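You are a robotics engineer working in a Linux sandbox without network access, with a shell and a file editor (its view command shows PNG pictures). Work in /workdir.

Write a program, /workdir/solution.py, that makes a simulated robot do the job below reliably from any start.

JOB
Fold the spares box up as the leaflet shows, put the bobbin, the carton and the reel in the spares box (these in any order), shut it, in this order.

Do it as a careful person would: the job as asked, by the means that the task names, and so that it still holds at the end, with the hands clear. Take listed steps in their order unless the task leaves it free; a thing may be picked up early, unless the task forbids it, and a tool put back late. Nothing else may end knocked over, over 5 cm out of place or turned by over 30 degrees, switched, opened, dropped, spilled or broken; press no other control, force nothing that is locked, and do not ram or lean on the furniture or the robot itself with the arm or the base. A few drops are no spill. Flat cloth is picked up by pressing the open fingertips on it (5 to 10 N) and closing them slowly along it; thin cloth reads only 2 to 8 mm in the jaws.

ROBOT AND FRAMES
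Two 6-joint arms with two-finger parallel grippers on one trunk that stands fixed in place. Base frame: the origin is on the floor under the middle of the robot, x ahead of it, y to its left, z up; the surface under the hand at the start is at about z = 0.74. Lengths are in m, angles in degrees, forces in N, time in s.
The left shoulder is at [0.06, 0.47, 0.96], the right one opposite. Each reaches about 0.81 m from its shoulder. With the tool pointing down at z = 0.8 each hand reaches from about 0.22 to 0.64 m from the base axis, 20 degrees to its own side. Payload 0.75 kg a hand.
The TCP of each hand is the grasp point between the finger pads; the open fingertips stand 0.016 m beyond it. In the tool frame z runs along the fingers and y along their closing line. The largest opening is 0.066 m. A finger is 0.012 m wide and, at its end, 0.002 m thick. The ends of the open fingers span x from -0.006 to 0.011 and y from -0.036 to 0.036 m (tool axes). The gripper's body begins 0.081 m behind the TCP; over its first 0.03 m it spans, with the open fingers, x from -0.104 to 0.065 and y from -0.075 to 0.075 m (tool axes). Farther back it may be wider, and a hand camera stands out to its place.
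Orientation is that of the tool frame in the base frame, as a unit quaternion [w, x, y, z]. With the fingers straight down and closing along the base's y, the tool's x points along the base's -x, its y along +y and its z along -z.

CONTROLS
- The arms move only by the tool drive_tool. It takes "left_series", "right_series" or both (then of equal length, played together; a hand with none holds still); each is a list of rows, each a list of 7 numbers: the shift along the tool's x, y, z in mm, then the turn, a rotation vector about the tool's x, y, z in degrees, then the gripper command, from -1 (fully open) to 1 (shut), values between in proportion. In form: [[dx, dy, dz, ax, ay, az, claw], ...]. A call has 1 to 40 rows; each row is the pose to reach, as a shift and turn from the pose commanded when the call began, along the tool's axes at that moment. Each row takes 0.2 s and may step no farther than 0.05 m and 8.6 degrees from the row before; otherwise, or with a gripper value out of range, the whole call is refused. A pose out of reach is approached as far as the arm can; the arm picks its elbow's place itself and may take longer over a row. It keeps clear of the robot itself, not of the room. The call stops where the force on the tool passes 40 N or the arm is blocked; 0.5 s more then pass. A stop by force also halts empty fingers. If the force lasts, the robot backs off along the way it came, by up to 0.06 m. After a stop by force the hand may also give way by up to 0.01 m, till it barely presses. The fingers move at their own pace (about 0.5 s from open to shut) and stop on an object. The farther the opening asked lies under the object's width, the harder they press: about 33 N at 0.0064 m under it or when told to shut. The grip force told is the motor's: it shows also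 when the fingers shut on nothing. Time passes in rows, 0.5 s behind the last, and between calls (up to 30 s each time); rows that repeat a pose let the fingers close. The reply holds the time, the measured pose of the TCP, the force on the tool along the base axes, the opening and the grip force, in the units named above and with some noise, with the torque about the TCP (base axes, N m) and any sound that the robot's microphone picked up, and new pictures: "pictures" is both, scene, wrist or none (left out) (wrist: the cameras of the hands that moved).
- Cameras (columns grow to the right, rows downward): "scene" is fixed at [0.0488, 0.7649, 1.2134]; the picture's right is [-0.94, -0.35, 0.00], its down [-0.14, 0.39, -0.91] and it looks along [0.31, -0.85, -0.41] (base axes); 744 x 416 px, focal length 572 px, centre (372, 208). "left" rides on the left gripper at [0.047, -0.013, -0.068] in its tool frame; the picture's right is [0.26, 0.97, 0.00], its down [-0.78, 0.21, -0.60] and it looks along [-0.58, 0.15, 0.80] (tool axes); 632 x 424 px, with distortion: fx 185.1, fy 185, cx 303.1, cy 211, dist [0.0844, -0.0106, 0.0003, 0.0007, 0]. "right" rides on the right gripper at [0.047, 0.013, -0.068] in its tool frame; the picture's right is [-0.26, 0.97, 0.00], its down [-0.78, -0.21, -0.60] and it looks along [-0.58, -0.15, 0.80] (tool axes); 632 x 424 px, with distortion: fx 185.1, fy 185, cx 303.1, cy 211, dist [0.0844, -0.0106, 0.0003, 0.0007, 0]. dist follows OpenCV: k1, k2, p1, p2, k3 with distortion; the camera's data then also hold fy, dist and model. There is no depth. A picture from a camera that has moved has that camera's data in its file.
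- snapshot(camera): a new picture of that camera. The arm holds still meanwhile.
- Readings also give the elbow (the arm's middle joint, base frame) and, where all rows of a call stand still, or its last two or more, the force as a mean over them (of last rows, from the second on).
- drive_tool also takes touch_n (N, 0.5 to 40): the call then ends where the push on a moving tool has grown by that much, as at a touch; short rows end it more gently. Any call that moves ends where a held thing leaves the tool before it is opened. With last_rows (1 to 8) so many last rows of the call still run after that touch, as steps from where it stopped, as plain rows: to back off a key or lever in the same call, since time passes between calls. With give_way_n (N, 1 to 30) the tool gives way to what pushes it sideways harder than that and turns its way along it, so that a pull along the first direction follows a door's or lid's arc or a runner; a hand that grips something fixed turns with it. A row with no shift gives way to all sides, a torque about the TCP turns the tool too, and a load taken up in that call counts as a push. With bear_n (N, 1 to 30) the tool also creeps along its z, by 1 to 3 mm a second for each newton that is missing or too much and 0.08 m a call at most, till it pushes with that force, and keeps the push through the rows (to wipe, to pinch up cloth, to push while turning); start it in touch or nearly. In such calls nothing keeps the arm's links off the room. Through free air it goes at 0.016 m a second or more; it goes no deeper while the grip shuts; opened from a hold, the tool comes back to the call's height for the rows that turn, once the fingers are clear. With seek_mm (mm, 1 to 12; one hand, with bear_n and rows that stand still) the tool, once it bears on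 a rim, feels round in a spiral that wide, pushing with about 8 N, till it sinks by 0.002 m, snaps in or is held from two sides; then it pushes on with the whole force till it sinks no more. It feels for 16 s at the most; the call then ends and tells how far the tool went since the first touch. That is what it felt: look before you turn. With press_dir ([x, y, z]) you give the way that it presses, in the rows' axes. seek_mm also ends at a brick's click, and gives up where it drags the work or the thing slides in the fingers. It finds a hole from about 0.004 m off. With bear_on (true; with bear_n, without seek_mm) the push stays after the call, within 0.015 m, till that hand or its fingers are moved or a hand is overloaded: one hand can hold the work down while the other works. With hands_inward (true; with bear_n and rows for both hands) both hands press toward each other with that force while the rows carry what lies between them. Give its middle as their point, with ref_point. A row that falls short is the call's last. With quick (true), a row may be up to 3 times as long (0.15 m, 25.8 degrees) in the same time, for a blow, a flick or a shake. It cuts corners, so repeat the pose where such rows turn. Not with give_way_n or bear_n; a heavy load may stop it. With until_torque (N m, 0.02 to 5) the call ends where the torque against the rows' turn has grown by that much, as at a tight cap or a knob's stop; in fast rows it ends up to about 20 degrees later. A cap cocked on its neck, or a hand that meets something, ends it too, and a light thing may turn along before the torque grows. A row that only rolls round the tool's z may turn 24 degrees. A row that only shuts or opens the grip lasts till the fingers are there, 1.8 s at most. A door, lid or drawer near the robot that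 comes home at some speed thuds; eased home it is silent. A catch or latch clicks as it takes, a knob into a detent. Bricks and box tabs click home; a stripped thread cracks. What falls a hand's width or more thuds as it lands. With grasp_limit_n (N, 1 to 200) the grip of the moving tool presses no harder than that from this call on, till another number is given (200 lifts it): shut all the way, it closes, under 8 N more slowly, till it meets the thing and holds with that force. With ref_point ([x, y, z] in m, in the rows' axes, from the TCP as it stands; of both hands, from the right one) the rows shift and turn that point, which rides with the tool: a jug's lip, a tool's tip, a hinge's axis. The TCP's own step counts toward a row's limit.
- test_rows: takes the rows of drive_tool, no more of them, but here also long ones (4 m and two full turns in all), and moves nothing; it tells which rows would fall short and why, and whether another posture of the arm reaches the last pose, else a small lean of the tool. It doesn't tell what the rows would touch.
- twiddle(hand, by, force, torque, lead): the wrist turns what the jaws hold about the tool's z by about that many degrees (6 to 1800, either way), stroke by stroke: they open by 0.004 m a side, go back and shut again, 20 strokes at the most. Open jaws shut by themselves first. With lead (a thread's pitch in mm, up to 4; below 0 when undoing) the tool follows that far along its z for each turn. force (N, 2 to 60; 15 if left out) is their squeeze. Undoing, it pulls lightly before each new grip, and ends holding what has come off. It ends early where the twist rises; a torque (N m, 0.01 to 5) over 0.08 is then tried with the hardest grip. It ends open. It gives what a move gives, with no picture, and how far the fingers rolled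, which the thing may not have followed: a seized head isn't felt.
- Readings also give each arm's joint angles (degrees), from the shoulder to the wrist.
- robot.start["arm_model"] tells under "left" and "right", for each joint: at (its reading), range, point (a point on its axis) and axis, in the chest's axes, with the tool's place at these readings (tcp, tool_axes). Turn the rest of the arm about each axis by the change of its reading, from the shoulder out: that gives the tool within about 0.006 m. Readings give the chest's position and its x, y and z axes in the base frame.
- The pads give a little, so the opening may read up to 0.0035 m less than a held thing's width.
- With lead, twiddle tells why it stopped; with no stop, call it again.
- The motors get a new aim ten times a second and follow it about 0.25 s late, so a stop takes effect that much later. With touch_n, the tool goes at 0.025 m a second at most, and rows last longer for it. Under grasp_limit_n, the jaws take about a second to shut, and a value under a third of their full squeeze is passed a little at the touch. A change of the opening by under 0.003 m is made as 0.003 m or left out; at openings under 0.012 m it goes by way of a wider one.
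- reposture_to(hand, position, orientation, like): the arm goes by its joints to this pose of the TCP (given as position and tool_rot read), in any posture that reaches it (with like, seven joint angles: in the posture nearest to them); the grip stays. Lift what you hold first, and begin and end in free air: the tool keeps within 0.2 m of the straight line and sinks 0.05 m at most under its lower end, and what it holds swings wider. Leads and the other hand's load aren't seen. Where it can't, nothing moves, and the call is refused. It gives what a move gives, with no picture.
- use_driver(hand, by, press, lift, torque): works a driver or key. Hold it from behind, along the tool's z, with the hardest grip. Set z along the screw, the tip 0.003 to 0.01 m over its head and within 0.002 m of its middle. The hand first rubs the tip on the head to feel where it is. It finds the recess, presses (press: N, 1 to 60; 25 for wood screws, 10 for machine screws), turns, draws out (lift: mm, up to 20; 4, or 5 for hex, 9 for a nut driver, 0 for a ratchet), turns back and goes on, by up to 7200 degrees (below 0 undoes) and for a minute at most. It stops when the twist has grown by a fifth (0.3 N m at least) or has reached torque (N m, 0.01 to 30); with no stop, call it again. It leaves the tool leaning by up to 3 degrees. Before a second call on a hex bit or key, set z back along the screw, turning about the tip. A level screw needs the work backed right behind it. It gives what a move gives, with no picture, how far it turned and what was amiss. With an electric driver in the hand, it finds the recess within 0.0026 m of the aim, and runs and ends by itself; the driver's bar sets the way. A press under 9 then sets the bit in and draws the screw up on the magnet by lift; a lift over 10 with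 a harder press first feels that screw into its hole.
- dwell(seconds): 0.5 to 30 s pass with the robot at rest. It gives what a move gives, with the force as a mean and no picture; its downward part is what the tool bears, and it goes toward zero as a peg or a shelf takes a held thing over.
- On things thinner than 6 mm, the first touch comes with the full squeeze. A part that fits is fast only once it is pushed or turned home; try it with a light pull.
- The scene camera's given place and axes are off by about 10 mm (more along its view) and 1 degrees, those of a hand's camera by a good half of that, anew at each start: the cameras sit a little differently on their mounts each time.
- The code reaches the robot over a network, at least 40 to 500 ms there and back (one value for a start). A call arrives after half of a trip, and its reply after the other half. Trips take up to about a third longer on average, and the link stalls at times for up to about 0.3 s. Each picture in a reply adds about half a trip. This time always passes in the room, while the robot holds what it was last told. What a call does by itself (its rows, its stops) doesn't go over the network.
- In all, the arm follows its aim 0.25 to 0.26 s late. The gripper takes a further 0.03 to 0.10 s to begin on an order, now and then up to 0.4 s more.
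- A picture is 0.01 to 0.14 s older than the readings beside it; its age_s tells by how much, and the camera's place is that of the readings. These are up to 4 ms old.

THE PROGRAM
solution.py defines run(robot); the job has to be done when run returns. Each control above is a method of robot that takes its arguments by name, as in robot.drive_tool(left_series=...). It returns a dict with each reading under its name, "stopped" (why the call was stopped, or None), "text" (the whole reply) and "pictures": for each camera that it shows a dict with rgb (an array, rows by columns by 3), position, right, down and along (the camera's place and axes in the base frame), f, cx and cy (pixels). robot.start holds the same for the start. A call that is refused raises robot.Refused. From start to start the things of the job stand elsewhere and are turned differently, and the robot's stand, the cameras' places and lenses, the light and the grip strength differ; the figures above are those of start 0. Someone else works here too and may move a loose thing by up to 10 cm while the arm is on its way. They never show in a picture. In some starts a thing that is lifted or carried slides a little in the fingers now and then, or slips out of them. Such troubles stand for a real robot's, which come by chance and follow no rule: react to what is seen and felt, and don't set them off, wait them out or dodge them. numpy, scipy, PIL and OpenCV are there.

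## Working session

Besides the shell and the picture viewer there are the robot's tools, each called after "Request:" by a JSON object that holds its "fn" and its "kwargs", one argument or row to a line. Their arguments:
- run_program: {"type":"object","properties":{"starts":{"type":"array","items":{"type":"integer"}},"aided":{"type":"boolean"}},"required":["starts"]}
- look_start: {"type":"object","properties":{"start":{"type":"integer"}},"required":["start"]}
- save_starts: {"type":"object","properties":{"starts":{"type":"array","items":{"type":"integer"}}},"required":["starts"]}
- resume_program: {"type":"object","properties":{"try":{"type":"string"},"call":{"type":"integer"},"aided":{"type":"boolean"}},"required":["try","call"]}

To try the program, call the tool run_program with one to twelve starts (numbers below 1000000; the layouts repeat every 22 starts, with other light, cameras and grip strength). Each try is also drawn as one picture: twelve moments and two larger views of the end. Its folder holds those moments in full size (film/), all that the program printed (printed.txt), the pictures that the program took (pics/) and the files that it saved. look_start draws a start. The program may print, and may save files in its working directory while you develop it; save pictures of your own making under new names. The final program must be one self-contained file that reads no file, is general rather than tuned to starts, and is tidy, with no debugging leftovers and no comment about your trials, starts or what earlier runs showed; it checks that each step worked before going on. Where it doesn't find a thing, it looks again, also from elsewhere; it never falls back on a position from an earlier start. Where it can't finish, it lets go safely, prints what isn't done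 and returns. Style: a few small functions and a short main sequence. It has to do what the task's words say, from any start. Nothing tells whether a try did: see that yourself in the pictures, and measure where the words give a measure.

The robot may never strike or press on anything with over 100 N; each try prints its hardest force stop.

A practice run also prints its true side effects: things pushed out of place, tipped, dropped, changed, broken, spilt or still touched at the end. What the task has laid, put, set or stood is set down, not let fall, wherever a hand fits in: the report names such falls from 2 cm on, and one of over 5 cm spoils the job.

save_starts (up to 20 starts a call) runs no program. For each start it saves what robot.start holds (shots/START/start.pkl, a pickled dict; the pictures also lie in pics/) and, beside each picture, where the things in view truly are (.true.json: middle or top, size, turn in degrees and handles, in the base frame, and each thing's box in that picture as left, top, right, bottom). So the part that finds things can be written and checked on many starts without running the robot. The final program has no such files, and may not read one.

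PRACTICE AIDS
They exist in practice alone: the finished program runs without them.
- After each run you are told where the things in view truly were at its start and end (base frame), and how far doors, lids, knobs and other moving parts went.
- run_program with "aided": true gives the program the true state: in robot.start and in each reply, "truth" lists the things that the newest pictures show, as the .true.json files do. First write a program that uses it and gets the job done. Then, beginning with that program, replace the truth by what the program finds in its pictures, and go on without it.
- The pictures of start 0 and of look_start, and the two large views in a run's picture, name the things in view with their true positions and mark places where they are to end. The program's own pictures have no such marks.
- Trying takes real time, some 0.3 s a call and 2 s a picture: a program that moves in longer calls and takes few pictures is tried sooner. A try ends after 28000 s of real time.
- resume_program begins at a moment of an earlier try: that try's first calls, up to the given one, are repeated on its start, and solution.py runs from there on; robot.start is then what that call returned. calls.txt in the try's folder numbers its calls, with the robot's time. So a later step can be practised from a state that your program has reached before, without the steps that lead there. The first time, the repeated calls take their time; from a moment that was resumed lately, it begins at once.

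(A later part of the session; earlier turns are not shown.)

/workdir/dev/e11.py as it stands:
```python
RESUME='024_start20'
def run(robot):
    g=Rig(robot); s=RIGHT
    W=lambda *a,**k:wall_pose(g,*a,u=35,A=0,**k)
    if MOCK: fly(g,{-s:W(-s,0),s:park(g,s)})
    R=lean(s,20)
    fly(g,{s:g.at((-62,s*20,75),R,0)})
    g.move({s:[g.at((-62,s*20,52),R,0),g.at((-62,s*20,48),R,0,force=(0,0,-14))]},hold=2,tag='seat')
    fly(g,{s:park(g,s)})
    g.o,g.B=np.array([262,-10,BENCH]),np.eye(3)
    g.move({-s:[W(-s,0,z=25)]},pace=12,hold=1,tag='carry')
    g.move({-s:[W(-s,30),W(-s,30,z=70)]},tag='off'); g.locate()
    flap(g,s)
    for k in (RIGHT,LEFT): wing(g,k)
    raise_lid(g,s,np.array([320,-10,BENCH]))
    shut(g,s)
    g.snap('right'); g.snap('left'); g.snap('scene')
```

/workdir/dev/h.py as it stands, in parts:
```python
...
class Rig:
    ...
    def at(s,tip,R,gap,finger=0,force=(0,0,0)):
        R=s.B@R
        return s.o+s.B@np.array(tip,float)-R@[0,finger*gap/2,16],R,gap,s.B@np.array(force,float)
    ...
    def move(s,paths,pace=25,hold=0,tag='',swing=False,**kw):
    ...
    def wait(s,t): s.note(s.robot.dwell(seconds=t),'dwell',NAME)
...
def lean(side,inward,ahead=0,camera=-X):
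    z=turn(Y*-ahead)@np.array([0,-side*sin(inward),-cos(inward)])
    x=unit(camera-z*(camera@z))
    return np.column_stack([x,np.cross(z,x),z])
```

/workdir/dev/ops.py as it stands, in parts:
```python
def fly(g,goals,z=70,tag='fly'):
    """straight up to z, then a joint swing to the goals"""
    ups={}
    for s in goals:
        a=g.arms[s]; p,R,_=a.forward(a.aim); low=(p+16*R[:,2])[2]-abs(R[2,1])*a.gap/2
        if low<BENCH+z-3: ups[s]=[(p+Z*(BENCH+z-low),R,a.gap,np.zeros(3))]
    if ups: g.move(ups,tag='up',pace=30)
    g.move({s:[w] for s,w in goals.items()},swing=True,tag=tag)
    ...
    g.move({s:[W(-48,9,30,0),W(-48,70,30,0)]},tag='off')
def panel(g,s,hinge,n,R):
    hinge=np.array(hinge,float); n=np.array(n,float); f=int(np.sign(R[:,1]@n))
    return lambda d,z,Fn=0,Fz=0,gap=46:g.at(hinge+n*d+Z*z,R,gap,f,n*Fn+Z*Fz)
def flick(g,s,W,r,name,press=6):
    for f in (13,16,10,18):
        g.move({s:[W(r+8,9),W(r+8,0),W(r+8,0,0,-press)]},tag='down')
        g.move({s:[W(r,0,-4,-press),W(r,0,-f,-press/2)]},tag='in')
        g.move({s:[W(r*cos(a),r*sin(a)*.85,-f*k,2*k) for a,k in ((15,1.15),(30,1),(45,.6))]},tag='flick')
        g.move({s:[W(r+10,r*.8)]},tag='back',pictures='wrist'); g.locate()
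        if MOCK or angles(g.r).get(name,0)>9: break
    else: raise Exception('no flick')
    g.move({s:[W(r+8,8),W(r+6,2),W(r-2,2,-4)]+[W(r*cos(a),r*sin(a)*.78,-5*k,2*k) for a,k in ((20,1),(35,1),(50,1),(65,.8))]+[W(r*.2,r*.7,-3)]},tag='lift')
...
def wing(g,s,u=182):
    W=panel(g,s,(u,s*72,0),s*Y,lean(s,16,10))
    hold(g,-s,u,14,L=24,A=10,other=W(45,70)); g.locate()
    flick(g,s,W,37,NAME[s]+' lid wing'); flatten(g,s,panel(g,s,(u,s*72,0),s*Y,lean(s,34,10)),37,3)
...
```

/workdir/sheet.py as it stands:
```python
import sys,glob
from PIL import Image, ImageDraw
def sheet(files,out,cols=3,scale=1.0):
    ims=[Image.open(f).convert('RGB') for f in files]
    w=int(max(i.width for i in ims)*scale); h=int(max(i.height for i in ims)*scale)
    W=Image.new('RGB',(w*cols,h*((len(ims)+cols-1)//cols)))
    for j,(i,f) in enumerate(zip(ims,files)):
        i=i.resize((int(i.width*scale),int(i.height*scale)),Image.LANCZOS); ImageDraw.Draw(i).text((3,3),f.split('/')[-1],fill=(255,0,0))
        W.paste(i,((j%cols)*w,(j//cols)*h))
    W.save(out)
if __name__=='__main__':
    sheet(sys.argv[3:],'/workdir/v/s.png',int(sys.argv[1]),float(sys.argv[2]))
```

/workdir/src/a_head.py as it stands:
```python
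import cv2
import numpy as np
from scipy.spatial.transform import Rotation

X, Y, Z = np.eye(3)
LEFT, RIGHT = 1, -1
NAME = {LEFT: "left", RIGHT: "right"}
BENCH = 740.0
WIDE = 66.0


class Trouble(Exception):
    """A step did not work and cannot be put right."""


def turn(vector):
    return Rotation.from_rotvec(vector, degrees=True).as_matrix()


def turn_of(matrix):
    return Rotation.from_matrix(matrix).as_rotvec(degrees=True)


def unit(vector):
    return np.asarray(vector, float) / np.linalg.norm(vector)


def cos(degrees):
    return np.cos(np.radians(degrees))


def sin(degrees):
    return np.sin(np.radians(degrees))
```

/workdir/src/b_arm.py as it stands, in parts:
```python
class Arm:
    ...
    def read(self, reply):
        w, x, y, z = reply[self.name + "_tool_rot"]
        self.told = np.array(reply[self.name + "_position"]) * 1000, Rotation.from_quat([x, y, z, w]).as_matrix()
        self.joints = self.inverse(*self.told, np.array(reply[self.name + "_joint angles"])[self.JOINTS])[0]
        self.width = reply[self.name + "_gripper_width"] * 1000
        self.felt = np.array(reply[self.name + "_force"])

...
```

```bash
cd /workdir && python3 - <<'E'
s=open('dev/ops.py').read()
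s=s.replace("def panel(g,s,hinge,n,R):","def panel(g,s,hinge,n,R,G=46):").replace("Fn=0,Fz=0,gap=46:g.at(hinge","Fn=0,Fz=0,gap=G:g.at(hinge")
s=s.replace("W=panel(g,s,(u,s*72,0),s*Y,lean(s,16,10))","W=panel(g,s,(u,s*72,0),s*Y,lean(s,40,6),66)")
s=s.replace("for f in (13,16,10,18):","for f in (12,14,10,13,12):")
open('dev/ops.py','w').write(s)
E
./mk src/a_head.py src/b_arm.py dev/h.py dev/ops.py dev/e11.py && python3 dev/mock.py "[(365,-10,0)]"
```

```text
== (365, -10, 0)
15 over [-1]  hh=19
16 flat [-1]  hh=17
18 release [-1]  hh=17
time 177
```

Request:
{"fn": "resume_program", "kwargs": {
  "try": "024_start20",
  "call": 70,
  "aided": true
}}

```text
start 20: the program ran to its end; ended at 379 s after 77 calls; force stops 0; side effects: none; picture: runs/029_start20/film.png
truly, at the start (base frame, m): spares box middle [0.359, 0.026, 0.741], turned -101.0 degrees; bobbin middle [0.453, 0.191, 0.749], turned -82.0 degrees; spares box inside top [0.361, 0.025, 0.743], turned -101.0 degrees; carton middle [0.53, 0.168, 0.748], turned 8.0 degrees; reel middle [0.463, -0.172, 0.749], turned -161.0 degrees; spares box left side middle [0.378, 0.123, 0.741], turned to -0.0 degrees (shut 90.0, open 0.0); spares box left front ear middle [0.288, 0.14, 0.741], turned to -0.0 degrees (shut 90.0, open 0.0); spares box left back ear middle [0.465, 0.106, 0.741], turned to 0.0 degrees (shut 90.0, open 0.0); spares box right side middle [0.341, -0.072, 0.741], turned to -0.0 degrees (shut 90.0, open 0.0); spares box front wall middle [0.272, 0.042, 0.741], turned to -0.0 degrees (shut 90.0, open 0.0); spares box right back ear middle [0.428, -0.088, 0.741], turned to 0.0 degrees (shut 90.0, open 0.0); spares box back wall middle [0.447, 0.009, 0.741], turned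 to -0.0 degrees (shut 90.0, open 0.0); spares box right front ear middle [0.251, -0.055, 0.741], turned to -0.0 degrees (shut 90.0, open 0.0); spares box wall top middle [0.246, 0.047, 0.741], turned to -0.0 degrees (shut 90.0, open 0.0); spares box left lid wing middle [0.549, 0.08, 0.741], turned to 0.0 degrees (shut 90.0, open 0.0); spares box inner wall middle [0.221, 0.052, 0.741], turned to 0.0 degrees (shut 90.0, open 0.0)
truly, at the end (base frame, m): spares box middle [0.319, -0.007, 0.741], turned -90.0 degrees; bobbin middle [0.453, 0.191, 0.749], turned -82.0 degrees; spares box inside top [0.321, -0.007, 0.743], turned -90.0 degrees; carton middle [0.53, 0.168, 0.748], turned 8.0 degrees; reel middle [0.462, -0.167, 0.749], turned -159.0 degrees; spares box left side middle [0.319, 0.069, 0.764], turned to 89.7 degrees (shut 90.0, open 0.0); spares box right side middle [0.319, -0.084, 0.764], turned to 89.1 degrees (shut 90.0, open 0.0); spares box left back ear middle [0.387, 0.044, 0.764], turned to 79.0 degrees (shut 90.0, open 0.0); spares box right back ear middle [0.386, -0.059, 0.764], turned to 81.6 degrees (shut 90.0, open 0.0); spares box right lid wing middle [0.479, -0.077, 0.79], turned to 100.0 degrees (shut 90.0, open 0.0); spares box left lid wing middle [0.479, 0.061, 0.79], turned to 100.9 degrees (shut 90.0, open 0.0); spares box wall top middle [0.256, -0.007, 0.787], turned to 88.0 degrees (shut 90.0, open 0.0); spares box front wall middle [0.252, -0.007, 0.764], turned to 89.3 degrees (shut 90.0, open 0.0); spares box back wall middle [0.408, -0.008, 0.743], turned to 4.4 degrees (shut 90.0, open 0.0); spares box lid middle [0.485, -0.008, 0.775], turned to 24.4 degrees (shut 90.0, open 0.0); spares box lid flap middle [0.526, -0.008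, 0.817], turned to 103.8 degrees (shut 90.0, open 0.0)
truly, parts that move: spares box left side turns from 90 (shut) to 0 (open) degrees: -0 at the start, -0 to 90.5 on the way, 89.7 at the end; spares box left front ear turns from 90 (shut) to 0 (open) degrees: -0 at the start, -0 to -0 on the way, -0 at the end; spares box left back ear turns from 90 (shut) to 0 (open) degrees: 0 at the start, 0 to 79.1 on the way, 79 at the end; spares box right side turns from 90 (shut) to 0 (open) degrees: -0 at the start, -0 to 89.1 on the way, 89.1 at the end; spares box front wall turns from 90 (shut) to 0 (open) degrees: -0 at the start, -0 to 90.6 on the way, 89.3 at the end; spares box right back ear turns from 90 (shut) to 0 (open) degrees: 0 at the start, 0 to 81.8 on the way, 81.6 at the end; spares box back wall turns from 90 (shut) to 0 (open) degrees: -0 at the start, -0.1 to 26.2 on the way, 4.4 at the end; spares box right front ear turns from 90 (shut) to 0 (open) degrees: -0 at the start, -0 to 90.6 on the way, 89.7 at the end
e=[ 0  2 -2] F=[ 6 -4 -2] w=66 box [-2  2] 0 tilt0  
102 hold r e=[-3  1  0] F=[ 0 -1 23] w=0 box [-2  2] 0 tilt0  
103 down l e=[2 3 1] F=[-5  8 16] w=65  
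104 in l e=[2 0 2] F=[-6 18 10] w=66  
105 flick l e=[ 3  8 -8] F=[-3 17 -3] w=66 LLW=21 
106 back l e=[-2  0 -3] F=[ 5 -4 -3] w=66 LLW=7 
107 down l e=[2 2 1] F=[-9 11 15] w=65  
108 in l e=[-2 -7  2] F=[-2  9  3] w=66 LLW=14 
109 flick l e=[-6 -6 -8] F=[ 1  1 -9] w=66 LLW=40 
110 back l e=[ 0 -1 -4] F=[ 5 -4 -4] w=66 LLW=16 
111 lift l e=[-2  2  1] F=[-6 10  4] w=66 LLW=74 
112 over l e=[ 1 -1  1] F=[-5  4  6] w=25 LLW=166 
113 flat l e=[ 1 -2  3] F=[-8  8 15] w=26 LLW=172 
114 dwell l e=[ 1 -2  3] F=[-7  9 16] w=27 r e=[-2  1  0] F=[-2 -2 21] w=0  
115 release l e=[-2  3 -4] F=[ 0 -1 -3] w=46 LLW=101 
116 up r e=[-1  2 -3] F=[-1  0 -3] w=0 box [-3 -3] -0 tilt0  
117 fly r e=[2 2 2] F=[ 4  4 -2] w=0 box [-3 -3] -0 tilt0  
118 up l e=[-1  1 -2] F=[-1  0 -4] w=46 box [-3 -3] -0 tilt0  
119 fly l e=[-1 -1  5] F=[ 4 -4 -2] w=0 box [-3 -3] -0 tilt0  
120 fly l e=[2 0 2] F=[0 5 0] w=45  
121 grip l e=[ 1  0 -2] F=[ 0 -1 10] w=2 box [-1  2] -0 tilt0  
122 tilt l e=[ 2 -3  5] F=[-8  7  3] w=2 box [29 -3] -1 tilt43 BW=26 lid=16 
123 level l e=[5 1 0] F=[ 4 -6  3] w=2 box [6 3] 1 tilt2 BW=7 lid=3 
124 fly r e=[ 2 -3 -1] F=[-9 -5  0] w=66 box [-3  0] -1 tilt2  
125 hook r e=[ 3 -4  0] F=[9 3 0] w=66 box [-7  0] -1 tilt1 lid=28 BW=21 
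126 hook r e=[ 0 -1 -2] F=[ 5  5 -2] w=66 box [-7  0] -1 tilt1 BW=4 lid=26 
127 dwell l e=[-1  1 -1] F=[ 0  0 -1] w=2 r e=[-1 -2 -1] F=[ 2  3 -2] w=66 box [-7  0] -1 tilt1  
128 unhook r e=[ 0 -2 -4] F=[-1  0 -3] w=66 box [-7  0] -1 tilt1 lid=24 
129 fly r e=[1 2 4] F=[ 5  3 -2] w=0 box [-7  0] -1 tilt1  
130 carry l e=[1 0 0] F=[-4  6  1] w=2 box [0 1] 0 tilt1  
131 off l e=[ 2 -1 -3] F=[ 0  1 -4] w=30 box [1 1] 0 tilt0  
132 fly l e=[0 1 0] F=[ 6 -4 -2] w=0  
133 fly l e=[3 0 2] F=[-1  5  1] w=0 r e=[-1 -2 -1] F=[-9 -7 -1] w=66  
134 pin l e=[2 2 2] F=[-2  4 23] w=0  
135 hook r e=[ 1 -1 -1] F=[ 5  5 -2] w=66  
136 shut r e=[-1 -1  1] F=[ 5  5 -1] w=66  
137 shut r e=[-2 -1  0] F=[1 1 2] w=30  
138 shut r e=[ 0 -1 -2] F=[1 1 3] w=30  
139 shut r e=[ 0 -1  0] F=[1 2 3] w=30  
140 press r e=[ -5  -9 -15] F=[-1 -1  2] w=30  
141 off r e=[0 0 2] F=[ 0  1 -4] w=30  
142 dwell l e=[2 1 2] F=[-1  2 21] w=0 r e=[1 1 6] F=[ 0  1 -4] w=30  
143 up l e=[0 1 1] F=[ 0  0 -3] w=0 box [-2  1] -1 tilt0  
144 fly l e=[-1  1  0] F=[ 3 -3 -2] w=0 r e=[0 0 2] F=[ 5  4 -2] w=0 box [-2  1] -1 tilt0
```

```bash
cd /workdir && sed -n 17,34p runs/029_start20/printed.txt | cut -c1-160; ls runs/029_start20/pics runs/029_start20/film
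```

```text
84 over r e=[ 1 -1  1] F=[ 1 -3  4] w=25 LF=166 
85 flat r e=[ 2 -1  2] F=[-1 -6 19] w=25 LF=172 
86 dwell l e=[ 4 -2  2] F=[-5  8 24] w=0 r e=[ 2 -1  2] F=[-1 -5 17] w=25  
87 release r e=[ 0  1 -1] F=[-1  0 -4] w=46 LF=104 
88 up l e=[ 1  3 -5] F=[ 4 -5 -4] w=0 box [-3  2] 1 tilt0  
89 fly l e=[1 0 0] F=[-6  6  0] w=0 r e=[-1  0 -2] F=[ 5  3 -2] w=64 box [-3  2] 1 tilt0  
90 hold l e=[0 2 2] F=[-4  5 25] w=0 box [-2  1] 1 tilt0  
91 down r e=[ 0 -2  1] F=[-5 -3  8] w=64  
92 in r e=[-3  0 -1] F=[ -6 -15   6] w=65  
93 flick r e=[ 0 -5 -5] F=[ -6 -15  -1] w=66 RLW=30 
94 back r e=[-2 -1 -2] F=[ 5  4 -3] w=64 RLW=16 
95 lift r e=[-1  1  2] F=[-6 -7  4] w=64 RLW=81 
96 over r e=[1 3 3] F=[-4 -3  6] w=28 RLW=160 
97 flat r e=[0 3 1] F=[-2 -5 14] w=28 RLW=172 
98 dwell l e=[1 3 2] F=[-4  6 25] w=0 r e=[0 3 1] F=[-3 -4 16] w=27  
99 release r e=[-1 -1 -2] F=[ 2  2 -4] w=46 RLW=100 
100 up l e=[ 1  4 -4] F=[-1  0 -3] w=0 box [-2  2] 0 tilt0  
101 fly r e=[-1  1  1] F=[-6 -6  1] w=0 l e=[ 0  2 -2] F=[ 6 -4 -2] w=66 box [-2  2] 0 tilt0  
runs/029_start20/film:
00_186s.png
01_208s.png
02_233s.png
03_261s.png
04_291s.png
05_308s.png
06_346s.png
07_358s.png
08_361s.png
09_365s.png
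10_368s.png
11_379s.png

runs/029_start20/pics:
111_right.json
111_right.png
125_right.json
125_right.png
138_left.json
138_left.png
142_left.json
142_left.png
173_right.json
173_right.png
173_scene.json
173_scene.png
174_right.json
174_right.png
174_scene.json
174_scene.png
175_right.json
175_right.png
175_scene.json
175_scene.png
176_right.json
176_right.png
176_scene.json
176_scene.png
177_right.json
177_right.png
177_scene.json
177_scene.png
178_right.json
178_right.png
178_scene.json
178_scene.png
182_right.json
182_right.png
183_left.json
183_left.png
184_scene.json
184_scene.png
```

View /workdir/runs/029_start20/film.png

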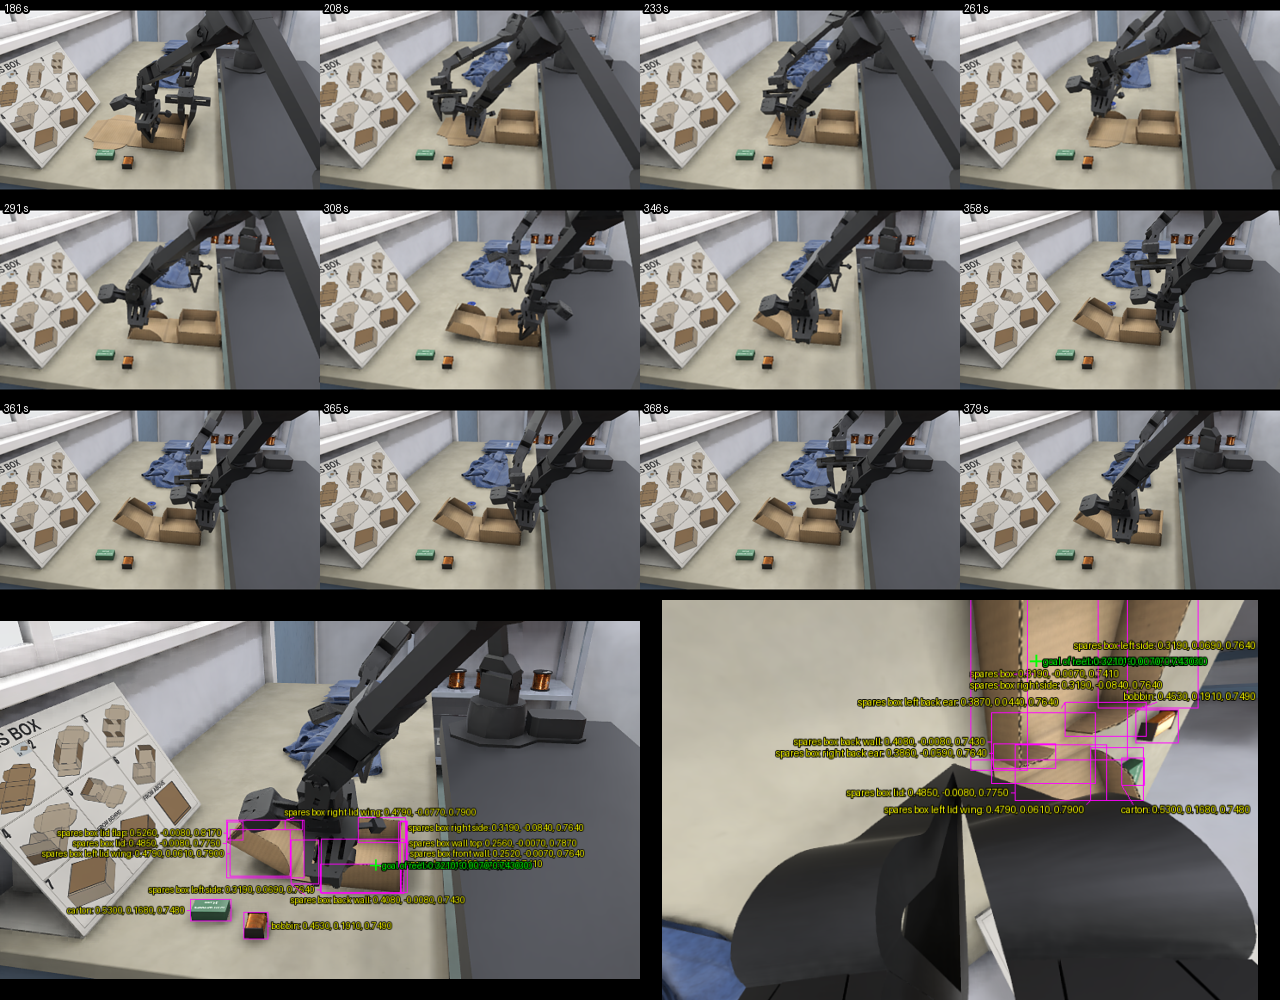

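```bash
cd /workdir && cat > dev/e13.py <<'E'
RESUME='029_start20'
def hk(g,s,a,b,gap=WIDE,F=(0,0,0),back=0,deep=33,up=0):
    t=a+b; R=lean(s,33,0,s*Y)
    E=np.array([66.6+45.4*cos(a)+123*cos(t),0,1.5+45.4*sin(a)+123*sin(t)])
    k=max(t,90); tip=E-deep*np.array([cos(k),0,sin(k)])+2*np.array([sin(k),0,-cos(k)])
    return g.at(tip+X*back+Z*up,R,gap,int(np.sign(R[0,1])),F)
def run(robot):
    g=Rig(robot); s=RIGHT
    R=lean(-s,30,14)
    fly(g,{-s:g.at((-64,-s*45,80),R,0)})
    g.move({-s:[g.at((-64,-s*45,52),R,0),g.at((-64,-s*45,48),R,0,force=(0,0,-14))]},hold=1,tag='pin')
    fly(g,{s:hk(g,s,4,24,back=10,up=90)},z=120)
    g.move({s:[hk(g,s,4,24,back=10,deep=25),hk(g,s,8,24,deep=25),hk(g,s,15,27,deep=30)]},pace=15,tag='hook')
    for ab in ((25,30),(35,37),(45,45),(55,52),(65,58),(73,64)):
        g.move({s:[hk(g,s,*ab)]},pace=12,tag='hook')
    for ab in ((80,68),(85,72),(88,78),(90,84)):
        g.move({s:[hk(g,s,*ab,gap=24)]},pace=8,tag='shut',pictures='scene')
    g.move({s:[hk(g,s,90,90,24),hk(g,s,90,90,24,(0,0,-12))]},pace=8,tag='press',hold=4,pictures='both')
    g.move({s:[hk(g,s,90,90,24,(-5,0,-12),back=-3)]},pace=8,tag='drag',hold=4,pictures='both')
    for up in (0,10,25,90): g.move({s:[hk(g,s,90,90,24,up=up)]},pace=10,tag='off',pictures='scene')
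    g.wait(3)
E
./mk src/a_head.py src/b_arm.py dev/h.py dev/ops.py dev/e13.py && python3 dev/mock.py "[(320,-10,0)]"
```

```text
== (320, -10, 0)
1 fly [1]  q5=10
2 pin [1]  trunk=11 q5=5
3 fly [-1]  reach=579
time 36
```

```bash
cd /workdir && sed -i 's/R=lean(-s,30,14)/R=lean(-s,20,12)/' dev/e13.py && ./mk src/a_head.py src/b_arm.py dev/h.py dev/ops.py dev/e13.py && python3 dev/mock.py "[(320,-10,0)]"
```

```text
== (320, -10, 0)
3 fly [-1]  reach=579
10 hook [-1]  hh=20
15 press [-1]  hh=17
16 drag [-1]  hh=17
17 off [-1]  hh=17
20 off [-1]  hh=15
time 36
```

Request:
{"fn": "resume_program", "kwargs": {
  "try": "029_start20",
  "call": 144,
  "aided": true
}}

```text
start 20: the program ran to its end; ended at 416 s after 22 calls; force stops 0; side effects: spares roll is still touched; picture: runs/030_start20/film.png
truly, at the start (base frame, m): spares box middle [0.359, 0.026, 0.741], turned -101.0 degrees; bobbin middle [0.453, 0.191, 0.749], turned -82.0 degrees; spares box inside top [0.361, 0.025, 0.743], turned -101.0 degrees; carton middle [0.53, 0.168, 0.748], turned 8.0 degrees; reel middle [0.463, -0.172, 0.749], turned -161.0 degrees; spares box left side middle [0.378, 0.123, 0.741], turned to -0.0 degrees (shut 90.0, open 0.0); spares box left front ear middle [0.288, 0.14, 0.741], turned to -0.0 degrees (shut 90.0, open 0.0); spares box left back ear middle [0.465, 0.106, 0.741], turned to 0.0 degrees (shut 90.0, open 0.0); spares box right side middle [0.341, -0.072, 0.741], turned to -0.0 degrees (shut 90.0, open 0.0); spares box front wall middle [0.272, 0.042, 0.741], turned to -0.0 degrees (shut 90.0, open 0.0); spares box right back ear middle [0.428, -0.088, 0.741], turned to 0.0 degrees (shut 90.0, open 0.0); spares box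 back wall middle [0.447, 0.009, 0.741], turned to -0.0 degrees (shut 90.0, open 0.0); spares box right front ear middle [0.251, -0.055, 0.741], turned to -0.0 degrees (shut 90.0, open 0.0); spares box wall top middle [0.246, 0.047, 0.741], turned to -0.0 degrees (shut 90.0, open 0.0); spares box left lid wing middle [0.549, 0.08, 0.741], turned to 0.0 degrees (shut 90.0, open 0.0); spares box inner wall middle [0.221, 0.052, 0.741], turned to 0.0 degrees (shut 90.0, open 0.0)
truly, at the end (base frame, m): spares box middle [0.319, -0.009, 0.742], turned -91.0 degrees; bobbin middle [0.453, 0.191, 0.749], turned -82.0 degrees; spares box inside top [0.321, -0.009, 0.743], turned -91.0 degrees; carton middle [0.53, 0.168, 0.748], turned 8.0 degrees; reel middle [0.462, -0.167, 0.749], turned -159.0 degrees; spares box wall top middle [0.255, -0.009, 0.787], turned to 88.1 degrees (shut 90.0, open 0.0); spares box front wall middle [0.252, -0.009, 0.764], turned to 89.4 degrees (shut 90.0, open 0.0); spares box inner wall middle [0.259, -0.009, 0.764], turned to 91.0 degrees (shut 90.0, open 0.0); spares box left side middle [0.32, 0.068, 0.764], turned to 89.1 degrees (shut 90.0, open 0.0); spares box lid flap middle [0.388, -0.01, 0.88], turned to 103.3 degrees (shut 90.0, open 0.0); spares box left back ear middle [0.377, 0.042, 0.764], turned to 102.8 degrees (shut 90.0, open 0.0); spares box right lid wing middle [0.397, -0.079, 0.826], turned to 100.1 degrees (shut 90.0, open 0.0); spares box left lid wing middle [0.398, 0.059, 0.826], turned to 101.0 degrees (shut 90.0, open 0.0); spares box lid middle [0.414, -0.01, 0.826], turned to 67.5 degrees (shut 90.0, open 0.0); spares box right side middle [0.318, -0.086, 0.764], turned to 89.1 degrees (shut 90.0, open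 0.0); spares box right back ear middle [0.376, -0.062, 0.764], turned to 102.9 degrees (shut 90.0, open 0.0)
truly, parts that move: spares box left side turns from 90 (shut) to 0 (open) degrees: -0 at the start, -0 to 90.5 on the way, 89.1 at the end; spares box left front ear turns from 90 (shut) to 0 (open) degrees: -0 at the start, -0 to -0 on the way, -0 at the end; spares box left back ear turns from 90 (shut) to 0 (open) degrees: 0 at the start, 0 to 172 on the way, 102.8 at the end; spares box right side turns from 90 (shut) to 0 (open) degrees: -0 at the start, -0 to 89.1 on the way, 89.1 at the end; spares box front wall turns from 90 (shut) to 0 (open) degrees: -0 at the start, -0 to 90.6 on the way, 89.4 at the end; spares box right back ear turns from 90 (shut) to 0 (open) degrees: 0 at the start, 0 to 172 on the way, 102.9 at the end; spares box back wall turns from 90 (shut) to 0 (open) degrees: -0 at the start, -0.1 to 61.2 on the way, 55.9 at the end; spares box right front ear turns from 90 (shut) to 0 (open) degrees: -0 at the start, -0 to 90.9 on the way, 89.5 at the end
145 fly l e=[ 2 -1  2] F=[-2  5  1] w=0 WT=88 IW=91 FW=89 LS=90 RS=89 RFE=90 RBE=82 LBE=79 RLW=100 BW=4 lid=24 LLW=101 
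146 pin l e=[-1  2  2] F=[-2  3 21] w=0  
147 up r e=[3 1 5] F=[-1  0 -4] w=0  
148 fly r e=[ 0 -3 -2] F=[-10  -6   0] w=66 LF=104 
149 hook r e=[ 0  0 -6] F=[10  7 -2] w=66 lid=35 BW=7 
150 hook r e=[ 1  0 -6] F=[ 8  6 -2] w=66 lid=43 BW=12 
151 hook r e=[ 0 -1 -4] F=[ 8  6 -2] w=66 box [1 0] 0 tilt1 lid=56 BW=17 
152 hook r e=[ 0 -3 -3] F=[ 8  7 -2] w=66 box [ 0 -1] -0 tilt3 lid=73 FW=91 BW=21 
153 hook r e=[ 2 -3 -2] F=[ 7  5 -2] w=66 box [ 0 -1] -0 tilt4 lid=86 RBE=86 LBE=86 BW=24 
154 hook r e=[ 7 -3  4] F=[8 3 1] w=66 box [ 0 -2] -1 tilt4 lid=83 LBE=130 RBE=132 
155 hook r e=[ 3 -1  2] F=[ 5  5 -1] w=66 box [ 0 -2] -1 tilt3 FW=89 lid=86 RLW=116 LLW=118 LBE=145 RBE=148 
156 shut r e=[0 0 1] F=[-3 -3  4] w=24 box [ 0 -2] -1 tilt1 lid=99 LBE=154 
157 shut r e=[1 0 2] F=[3 1 4] w=24 box [ 0 -2] -1 tilt1 lid=103 LBE=161 
158 shut r e=[ 1 -1  2] F=[2 1 3] w=24 box [ 0 -2] -0 tilt1 lid=108 RLW=110 LLW=111 RBE=170 LBE=170 
159 shut r e=[3 0 6] F=[ 1 -1  8] w=24 box [ 0 -2] -0 tilt0 lid=111 RLW=113 LLW=113 RBE=172 LBE=172 
160 press r e=[3 1 9] F=[ 0 -1 19] w=24 box [ 0 -2] -1 tilt0 lid=113 RLW=133 LLW=134 BW=60 
161 drag r e=[5 0 9] F=[ 8  1 18] w=25 box [ 0 -2] -1 tilt0 RLW=138 LLW=138 
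162 off r e=[2 1 9] F=[-5 -8 11] w=24 box [ 0 -2] -1 tilt0  
163 off r e=[ 2 -1  3] F=[ 1  2 -2] w=24 box [ 0 -2] -1 tilt0 lid=111 RLW=120 LLW=120 
164 off r e=[ 2 -1  0] F=[ 0  0 -4] w=24 box [ 0 -2] -0 tilt0 LLW=107 RLW=106 BW=56 
165 off r e=[2 1 2] F=[ 1  0 -4] w=24 box [ 0 -2] -0 tilt0 LBE=103 RLW=100 lid=68 LLW=101 RBE=103 
166 dwell l e=[-1  0  2] F=[-1  2 19] w=0 r e=[2 1 4] F=[-1  1 -4] w=24 box [ 0 -2] -0 tilt0
```

```bash
cd /workdir && python3 - <<'E'
s=open('dev/e13.py').read()
s=s[:s.index('def run')].replace('029_start20','030_start20')+'''def run(robot):
    g=Rig(robot); s=RIGHT
    R=lean(s,33,0,s*Y)
    g.move({s:[g.at((-24,0,185),R,0),g.at((80,0,185),R,0),g.at((80,0,105),R,0)]},tag='round')
    for ab in ((75,45),(88,40),(90,50),(90,60),(90,68),(90,74),(90,80),(90,85)):
        g.move({s:[hk(g,s,*ab,gap=0,deep=45)]},pace=8,tag='shut',pictures='scene')
    g.move({s:[hk(g,s,90,90,0,deep=45),hk(g,s,90,90,0,(0,0,-12),deep=45)]},pace=8,tag='press',hold=4,pictures='both')
    g.move({s:[hk(g,s,90,90,0,(-5,0,-12),back=-3,deep=45)]},pace=8,tag='drag',hold=4,pictures='both')
    for up in (0,10,25,90): g.move({s:[hk(g,s,90,90,0,up=up,deep=45)]},pace=10,tag='off',pictures='scene')
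    g.wait(3)
'''
open('dev/e14.py','w').write(s)
E
./mk src/a_head.py src/b_arm.py dev/h.py dev/ops.py dev/e14.py; python3 sheet.py 3 0.8 $(ls runs/030_start20/pics/*scene.png | head -9)
```

```text
(no output)
```

Request:
{"fn": "resume_program", "kwargs": {
  "try": "030_start20",
  "call": 166,
  "aided": true
}}

```text
start 20: the program ran to its end; ended at 442 s after 16 calls; force stops 0; side effects: spares roll is still touched; picture: runs/031_start20/film.png
truly, at the start (base frame, m): spares box middle [0.359, 0.026, 0.741], turned -101.0 degrees; bobbin middle [0.453, 0.191, 0.749], turned -82.0 degrees; spares box inside top [0.361, 0.025, 0.743], turned -101.0 degrees; carton middle [0.53, 0.168, 0.748], turned 8.0 degrees; reel middle [0.463, -0.172, 0.749], turned -161.0 degrees; spares box left side middle [0.378, 0.123, 0.741], turned to -0.0 degrees (shut 90.0, open 0.0); spares box left front ear middle [0.288, 0.14, 0.741], turned to -0.0 degrees (shut 90.0, open 0.0); spares box left back ear middle [0.465, 0.106, 0.741], turned to 0.0 degrees (shut 90.0, open 0.0); spares box right side middle [0.341, -0.072, 0.741], turned to -0.0 degrees (shut 90.0, open 0.0); spares box front wall middle [0.272, 0.042, 0.741], turned to -0.0 degrees (shut 90.0, open 0.0); spares box right back ear middle [0.428, -0.088, 0.741], turned to 0.0 degrees (shut 90.0, open 0.0); spares box back wall middle [0.447, 0.009, 0.741], turned to -0.0 degrees (shut 90.0, open 0.0); spares box right front ear middle [0.251, -0.055, 0.741], turned to -0.0 degrees (shut 90.0, open 0.0); spares box wall top middle [0.246, 0.047, 0.741], turned to -0.0 degrees (shut 90.0, open 0.0); spares box left lid wing middle [0.549, 0.08, 0.741], turned to 0.0 degrees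 (shut 90.0, open 0.0); spares box inner wall middle [0.221, 0.052, 0.741], turned to 0.0 degrees (shut 90.0, open 0.0)
truly, at the end (base frame, m): spares box middle [0.319, -0.01, 0.742], turned -91.0 degrees; bobbin middle [0.453, 0.191, 0.749], turned -82.0 degrees; spares box inside top [0.321, -0.01, 0.743], turned -91.0 degrees; carton middle [0.53, 0.168, 0.748], turned 8.0 degrees; spares box wall top middle [0.255, -0.009, 0.787], turned to 88.1 degrees (shut 90.0, open 0.0); spares box front wall middle [0.252, -0.009, 0.764], turned to 89.4 degrees (shut 90.0, open 0.0); spares box inner wall middle [0.259, -0.009, 0.764], turned to 91.0 degrees (shut 90.0, open 0.0); spares box left side middle [0.32, 0.067, 0.764], turned to 89.1 degrees (shut 90.0, open 0.0); spares box left back ear middle [0.377, 0.042, 0.764], turned to 102.8 degrees (shut 90.0, open 0.0); spares box lid flap middle [0.443, -0.011, 0.869], turned to 104.0 degrees (shut 90.0, open 0.0); spares box right side middle [0.318, -0.087, 0.764], turned to 89.1 degrees (shut 90.0, open 0.0); spares box right back ear middle [0.376, -0.062, 0.764], turned to 102.8 degrees (shut 90.0, open 0.0); spares box right lid wing middle [0.429, -0.08, 0.817], turned to 100.1 degrees (shut 90.0, open 0.0); spares box lid middle [0.445, -0.011, 0.81], turned to 64.4 degrees (shut 90.0, open 0.0); spares box left lid wing middle [0.431, 0.058, 0.817], turned to 101.0 degrees (shut 90.0, open 0.0); spares box back wall middle [0.408, -0.011, 0.746], turned to 11.0 degrees (shut 90.0, open 0.0)
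truly, parts that move: spares box left side turns from 90 (shut) to 0 (open) degrees: -0 at the start, -0 to 89.7 on the way, 89.1 at the end; spares box left front ear turns from 90 (shut) to 0 (open) degrees: -0 at the start, -0 to -0 on the way, -0 at the end; spares box left back ear turns from 90 (shut) to 0 (open) degrees: 0 at the start, 0 to 172 on the way, 102.8 at the end; spares box right side turns from 90 (shut) to 0 (open) degrees: -0 at the start, -0 to 89.1 on the way, 89.1 at the end; spares box front wall turns from 90 (shut) to 0 (open) degrees: -0 at the start, -0 to 90.6 on the way, 89.4 at the end; spares box right back ear turns from 90 (shut) to 0 (open) degrees: 0 at the start, 0 to 172 on the way, 102.8 at the end; spares box back wall turns from 90 (shut) to 0 (open) degrees: -0 at the start, -0 to 24.2 on the way, 11 at the end; spares box right front ear turns from 90 (shut) to 0 (open) degrees: -0 at the start, -0 to -0 on the way, -0 at the end
167 round r e=[ 0 -1  0] F=[0 1 3] w=0 LF=112 WT=88 lid=69 FW=89 IW=91 RLW=100 LS=89 LLW=101 RBE=103 BW=11 LBE=103 
168 shut r e=[-3  0 -1] F=[ 6  5 -2] w=0 LF=104 lid=64 RS=89 
169 shut r e=[-2  0 -2] F=[ 6  6 -1] w=0  
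170 shut r e=[ 0 -1 -1] F=[ 5  6 -2] w=0  
171 shut r e=[1 0 3] F=[2 2 2] w=0  
172 shut r e=[ 0 -2 -1] F=[2 1 2] w=0  
173 shut r e=[ 0 -1  0] F=[0 1 2] w=0  
174 shut r e=[-1 -1 -1] F=[2 1 2] w=0  
175 shut r e=[-1 -1  0] F=[1 1 2] w=0  
176 press r e=[ -5  -9 -14] F=[0 1 2] w=0  
177 drag r e=[-12  -8 -17] F=[2 2 0] w=0  
178 off r e=[ -3  -3 -10] F=[-2 -3 -1] w=0  
179 off r e=[0 0 1] F=[ 1  2 -2] w=0  
180 off r e=[2 0 0] F=[-1  0 -4] w=0  
181 off r e=[ 1 -1  1] F=[-1  1 -4] w=0  
182 dwell l e=[-1  0  2] F=[-1  0 20] w=0 r e=[ 1 -1  3] F=[ 0  0 -3] w=0
```

View /workdir/runs/031_start20/film.png

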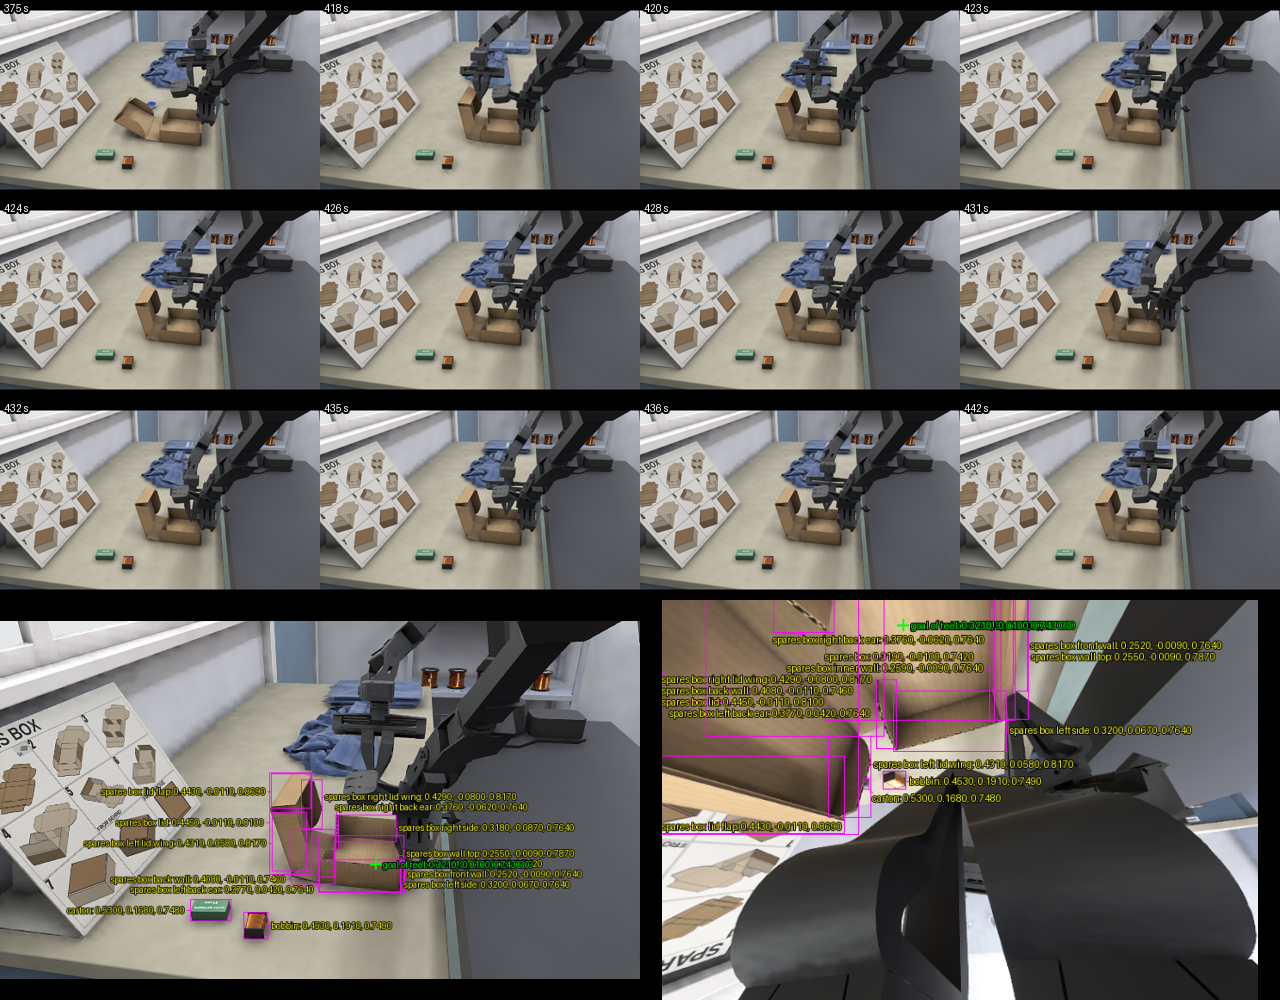

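View /workdir/v/s.png

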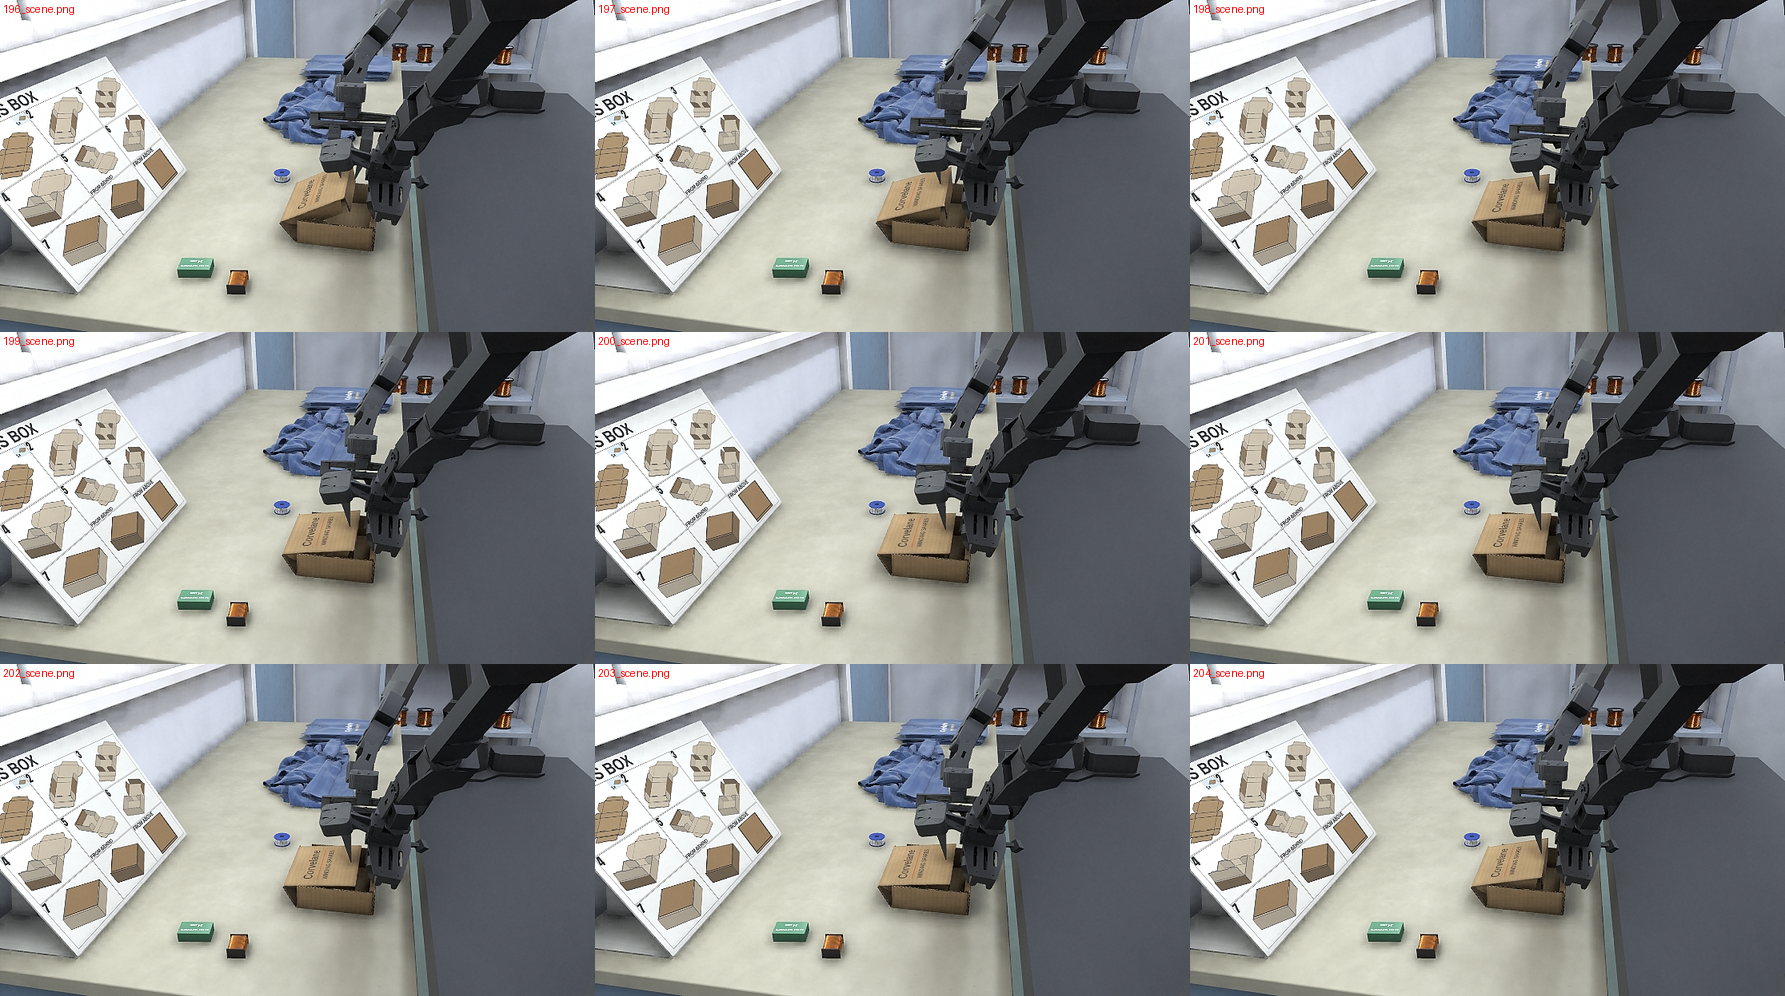

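```bash
cd /workdir && cat > dev/e14.py <<'E'
RESUME='031_start20'
def run(robot):
    g=Rig(robot); s=RIGHT
    def W(u,z,gap=0,A=0,F=(0,0,0)):
        R=lean(s,30,A,s*Y); return g.at((u,0,z),R,gap,int(np.sign(R[0,1])),F)
    g.move({s:[W(-20,190),W(168,190),W(168,100)]},tag='round')
    for p in ((130,100),(110,95),(98,80,0,-5),(90,60,0,-10),(80,42,0,-12),(70,36,0,-12)):
        g.move({s:[W(*p)]},pace=10,tag='push',pictures='both')
    for gap in (20,40,55,66):
        g.move({s:[W(68,36,gap,-14,(-4,0,0))]},pace=10,tag='spread',pictures='scene')
    g.move({s:[W(68,36,66,-10,(-4,0,-8))]},pace=10,tag='press',hold=4,pictures='both')
    g.move({s:[W(68,36,66,-8,(-4,0,-18))]},pace=10,tag='press',hold=4,pictures='both')
    g.wait(3)
    for p in ((68,36,66,-12),(72,44,66,-12),(76,60,66,-12),(90,120,66,0)): g.move({s:[W(*p)]},pace=10,tag='off',pictures='both')
    g.wait(3)
E
./mk src/a_head.py src/b_arm.py dev/h.py dev/ops.py dev/e14.py
```

```text
(no output)
```

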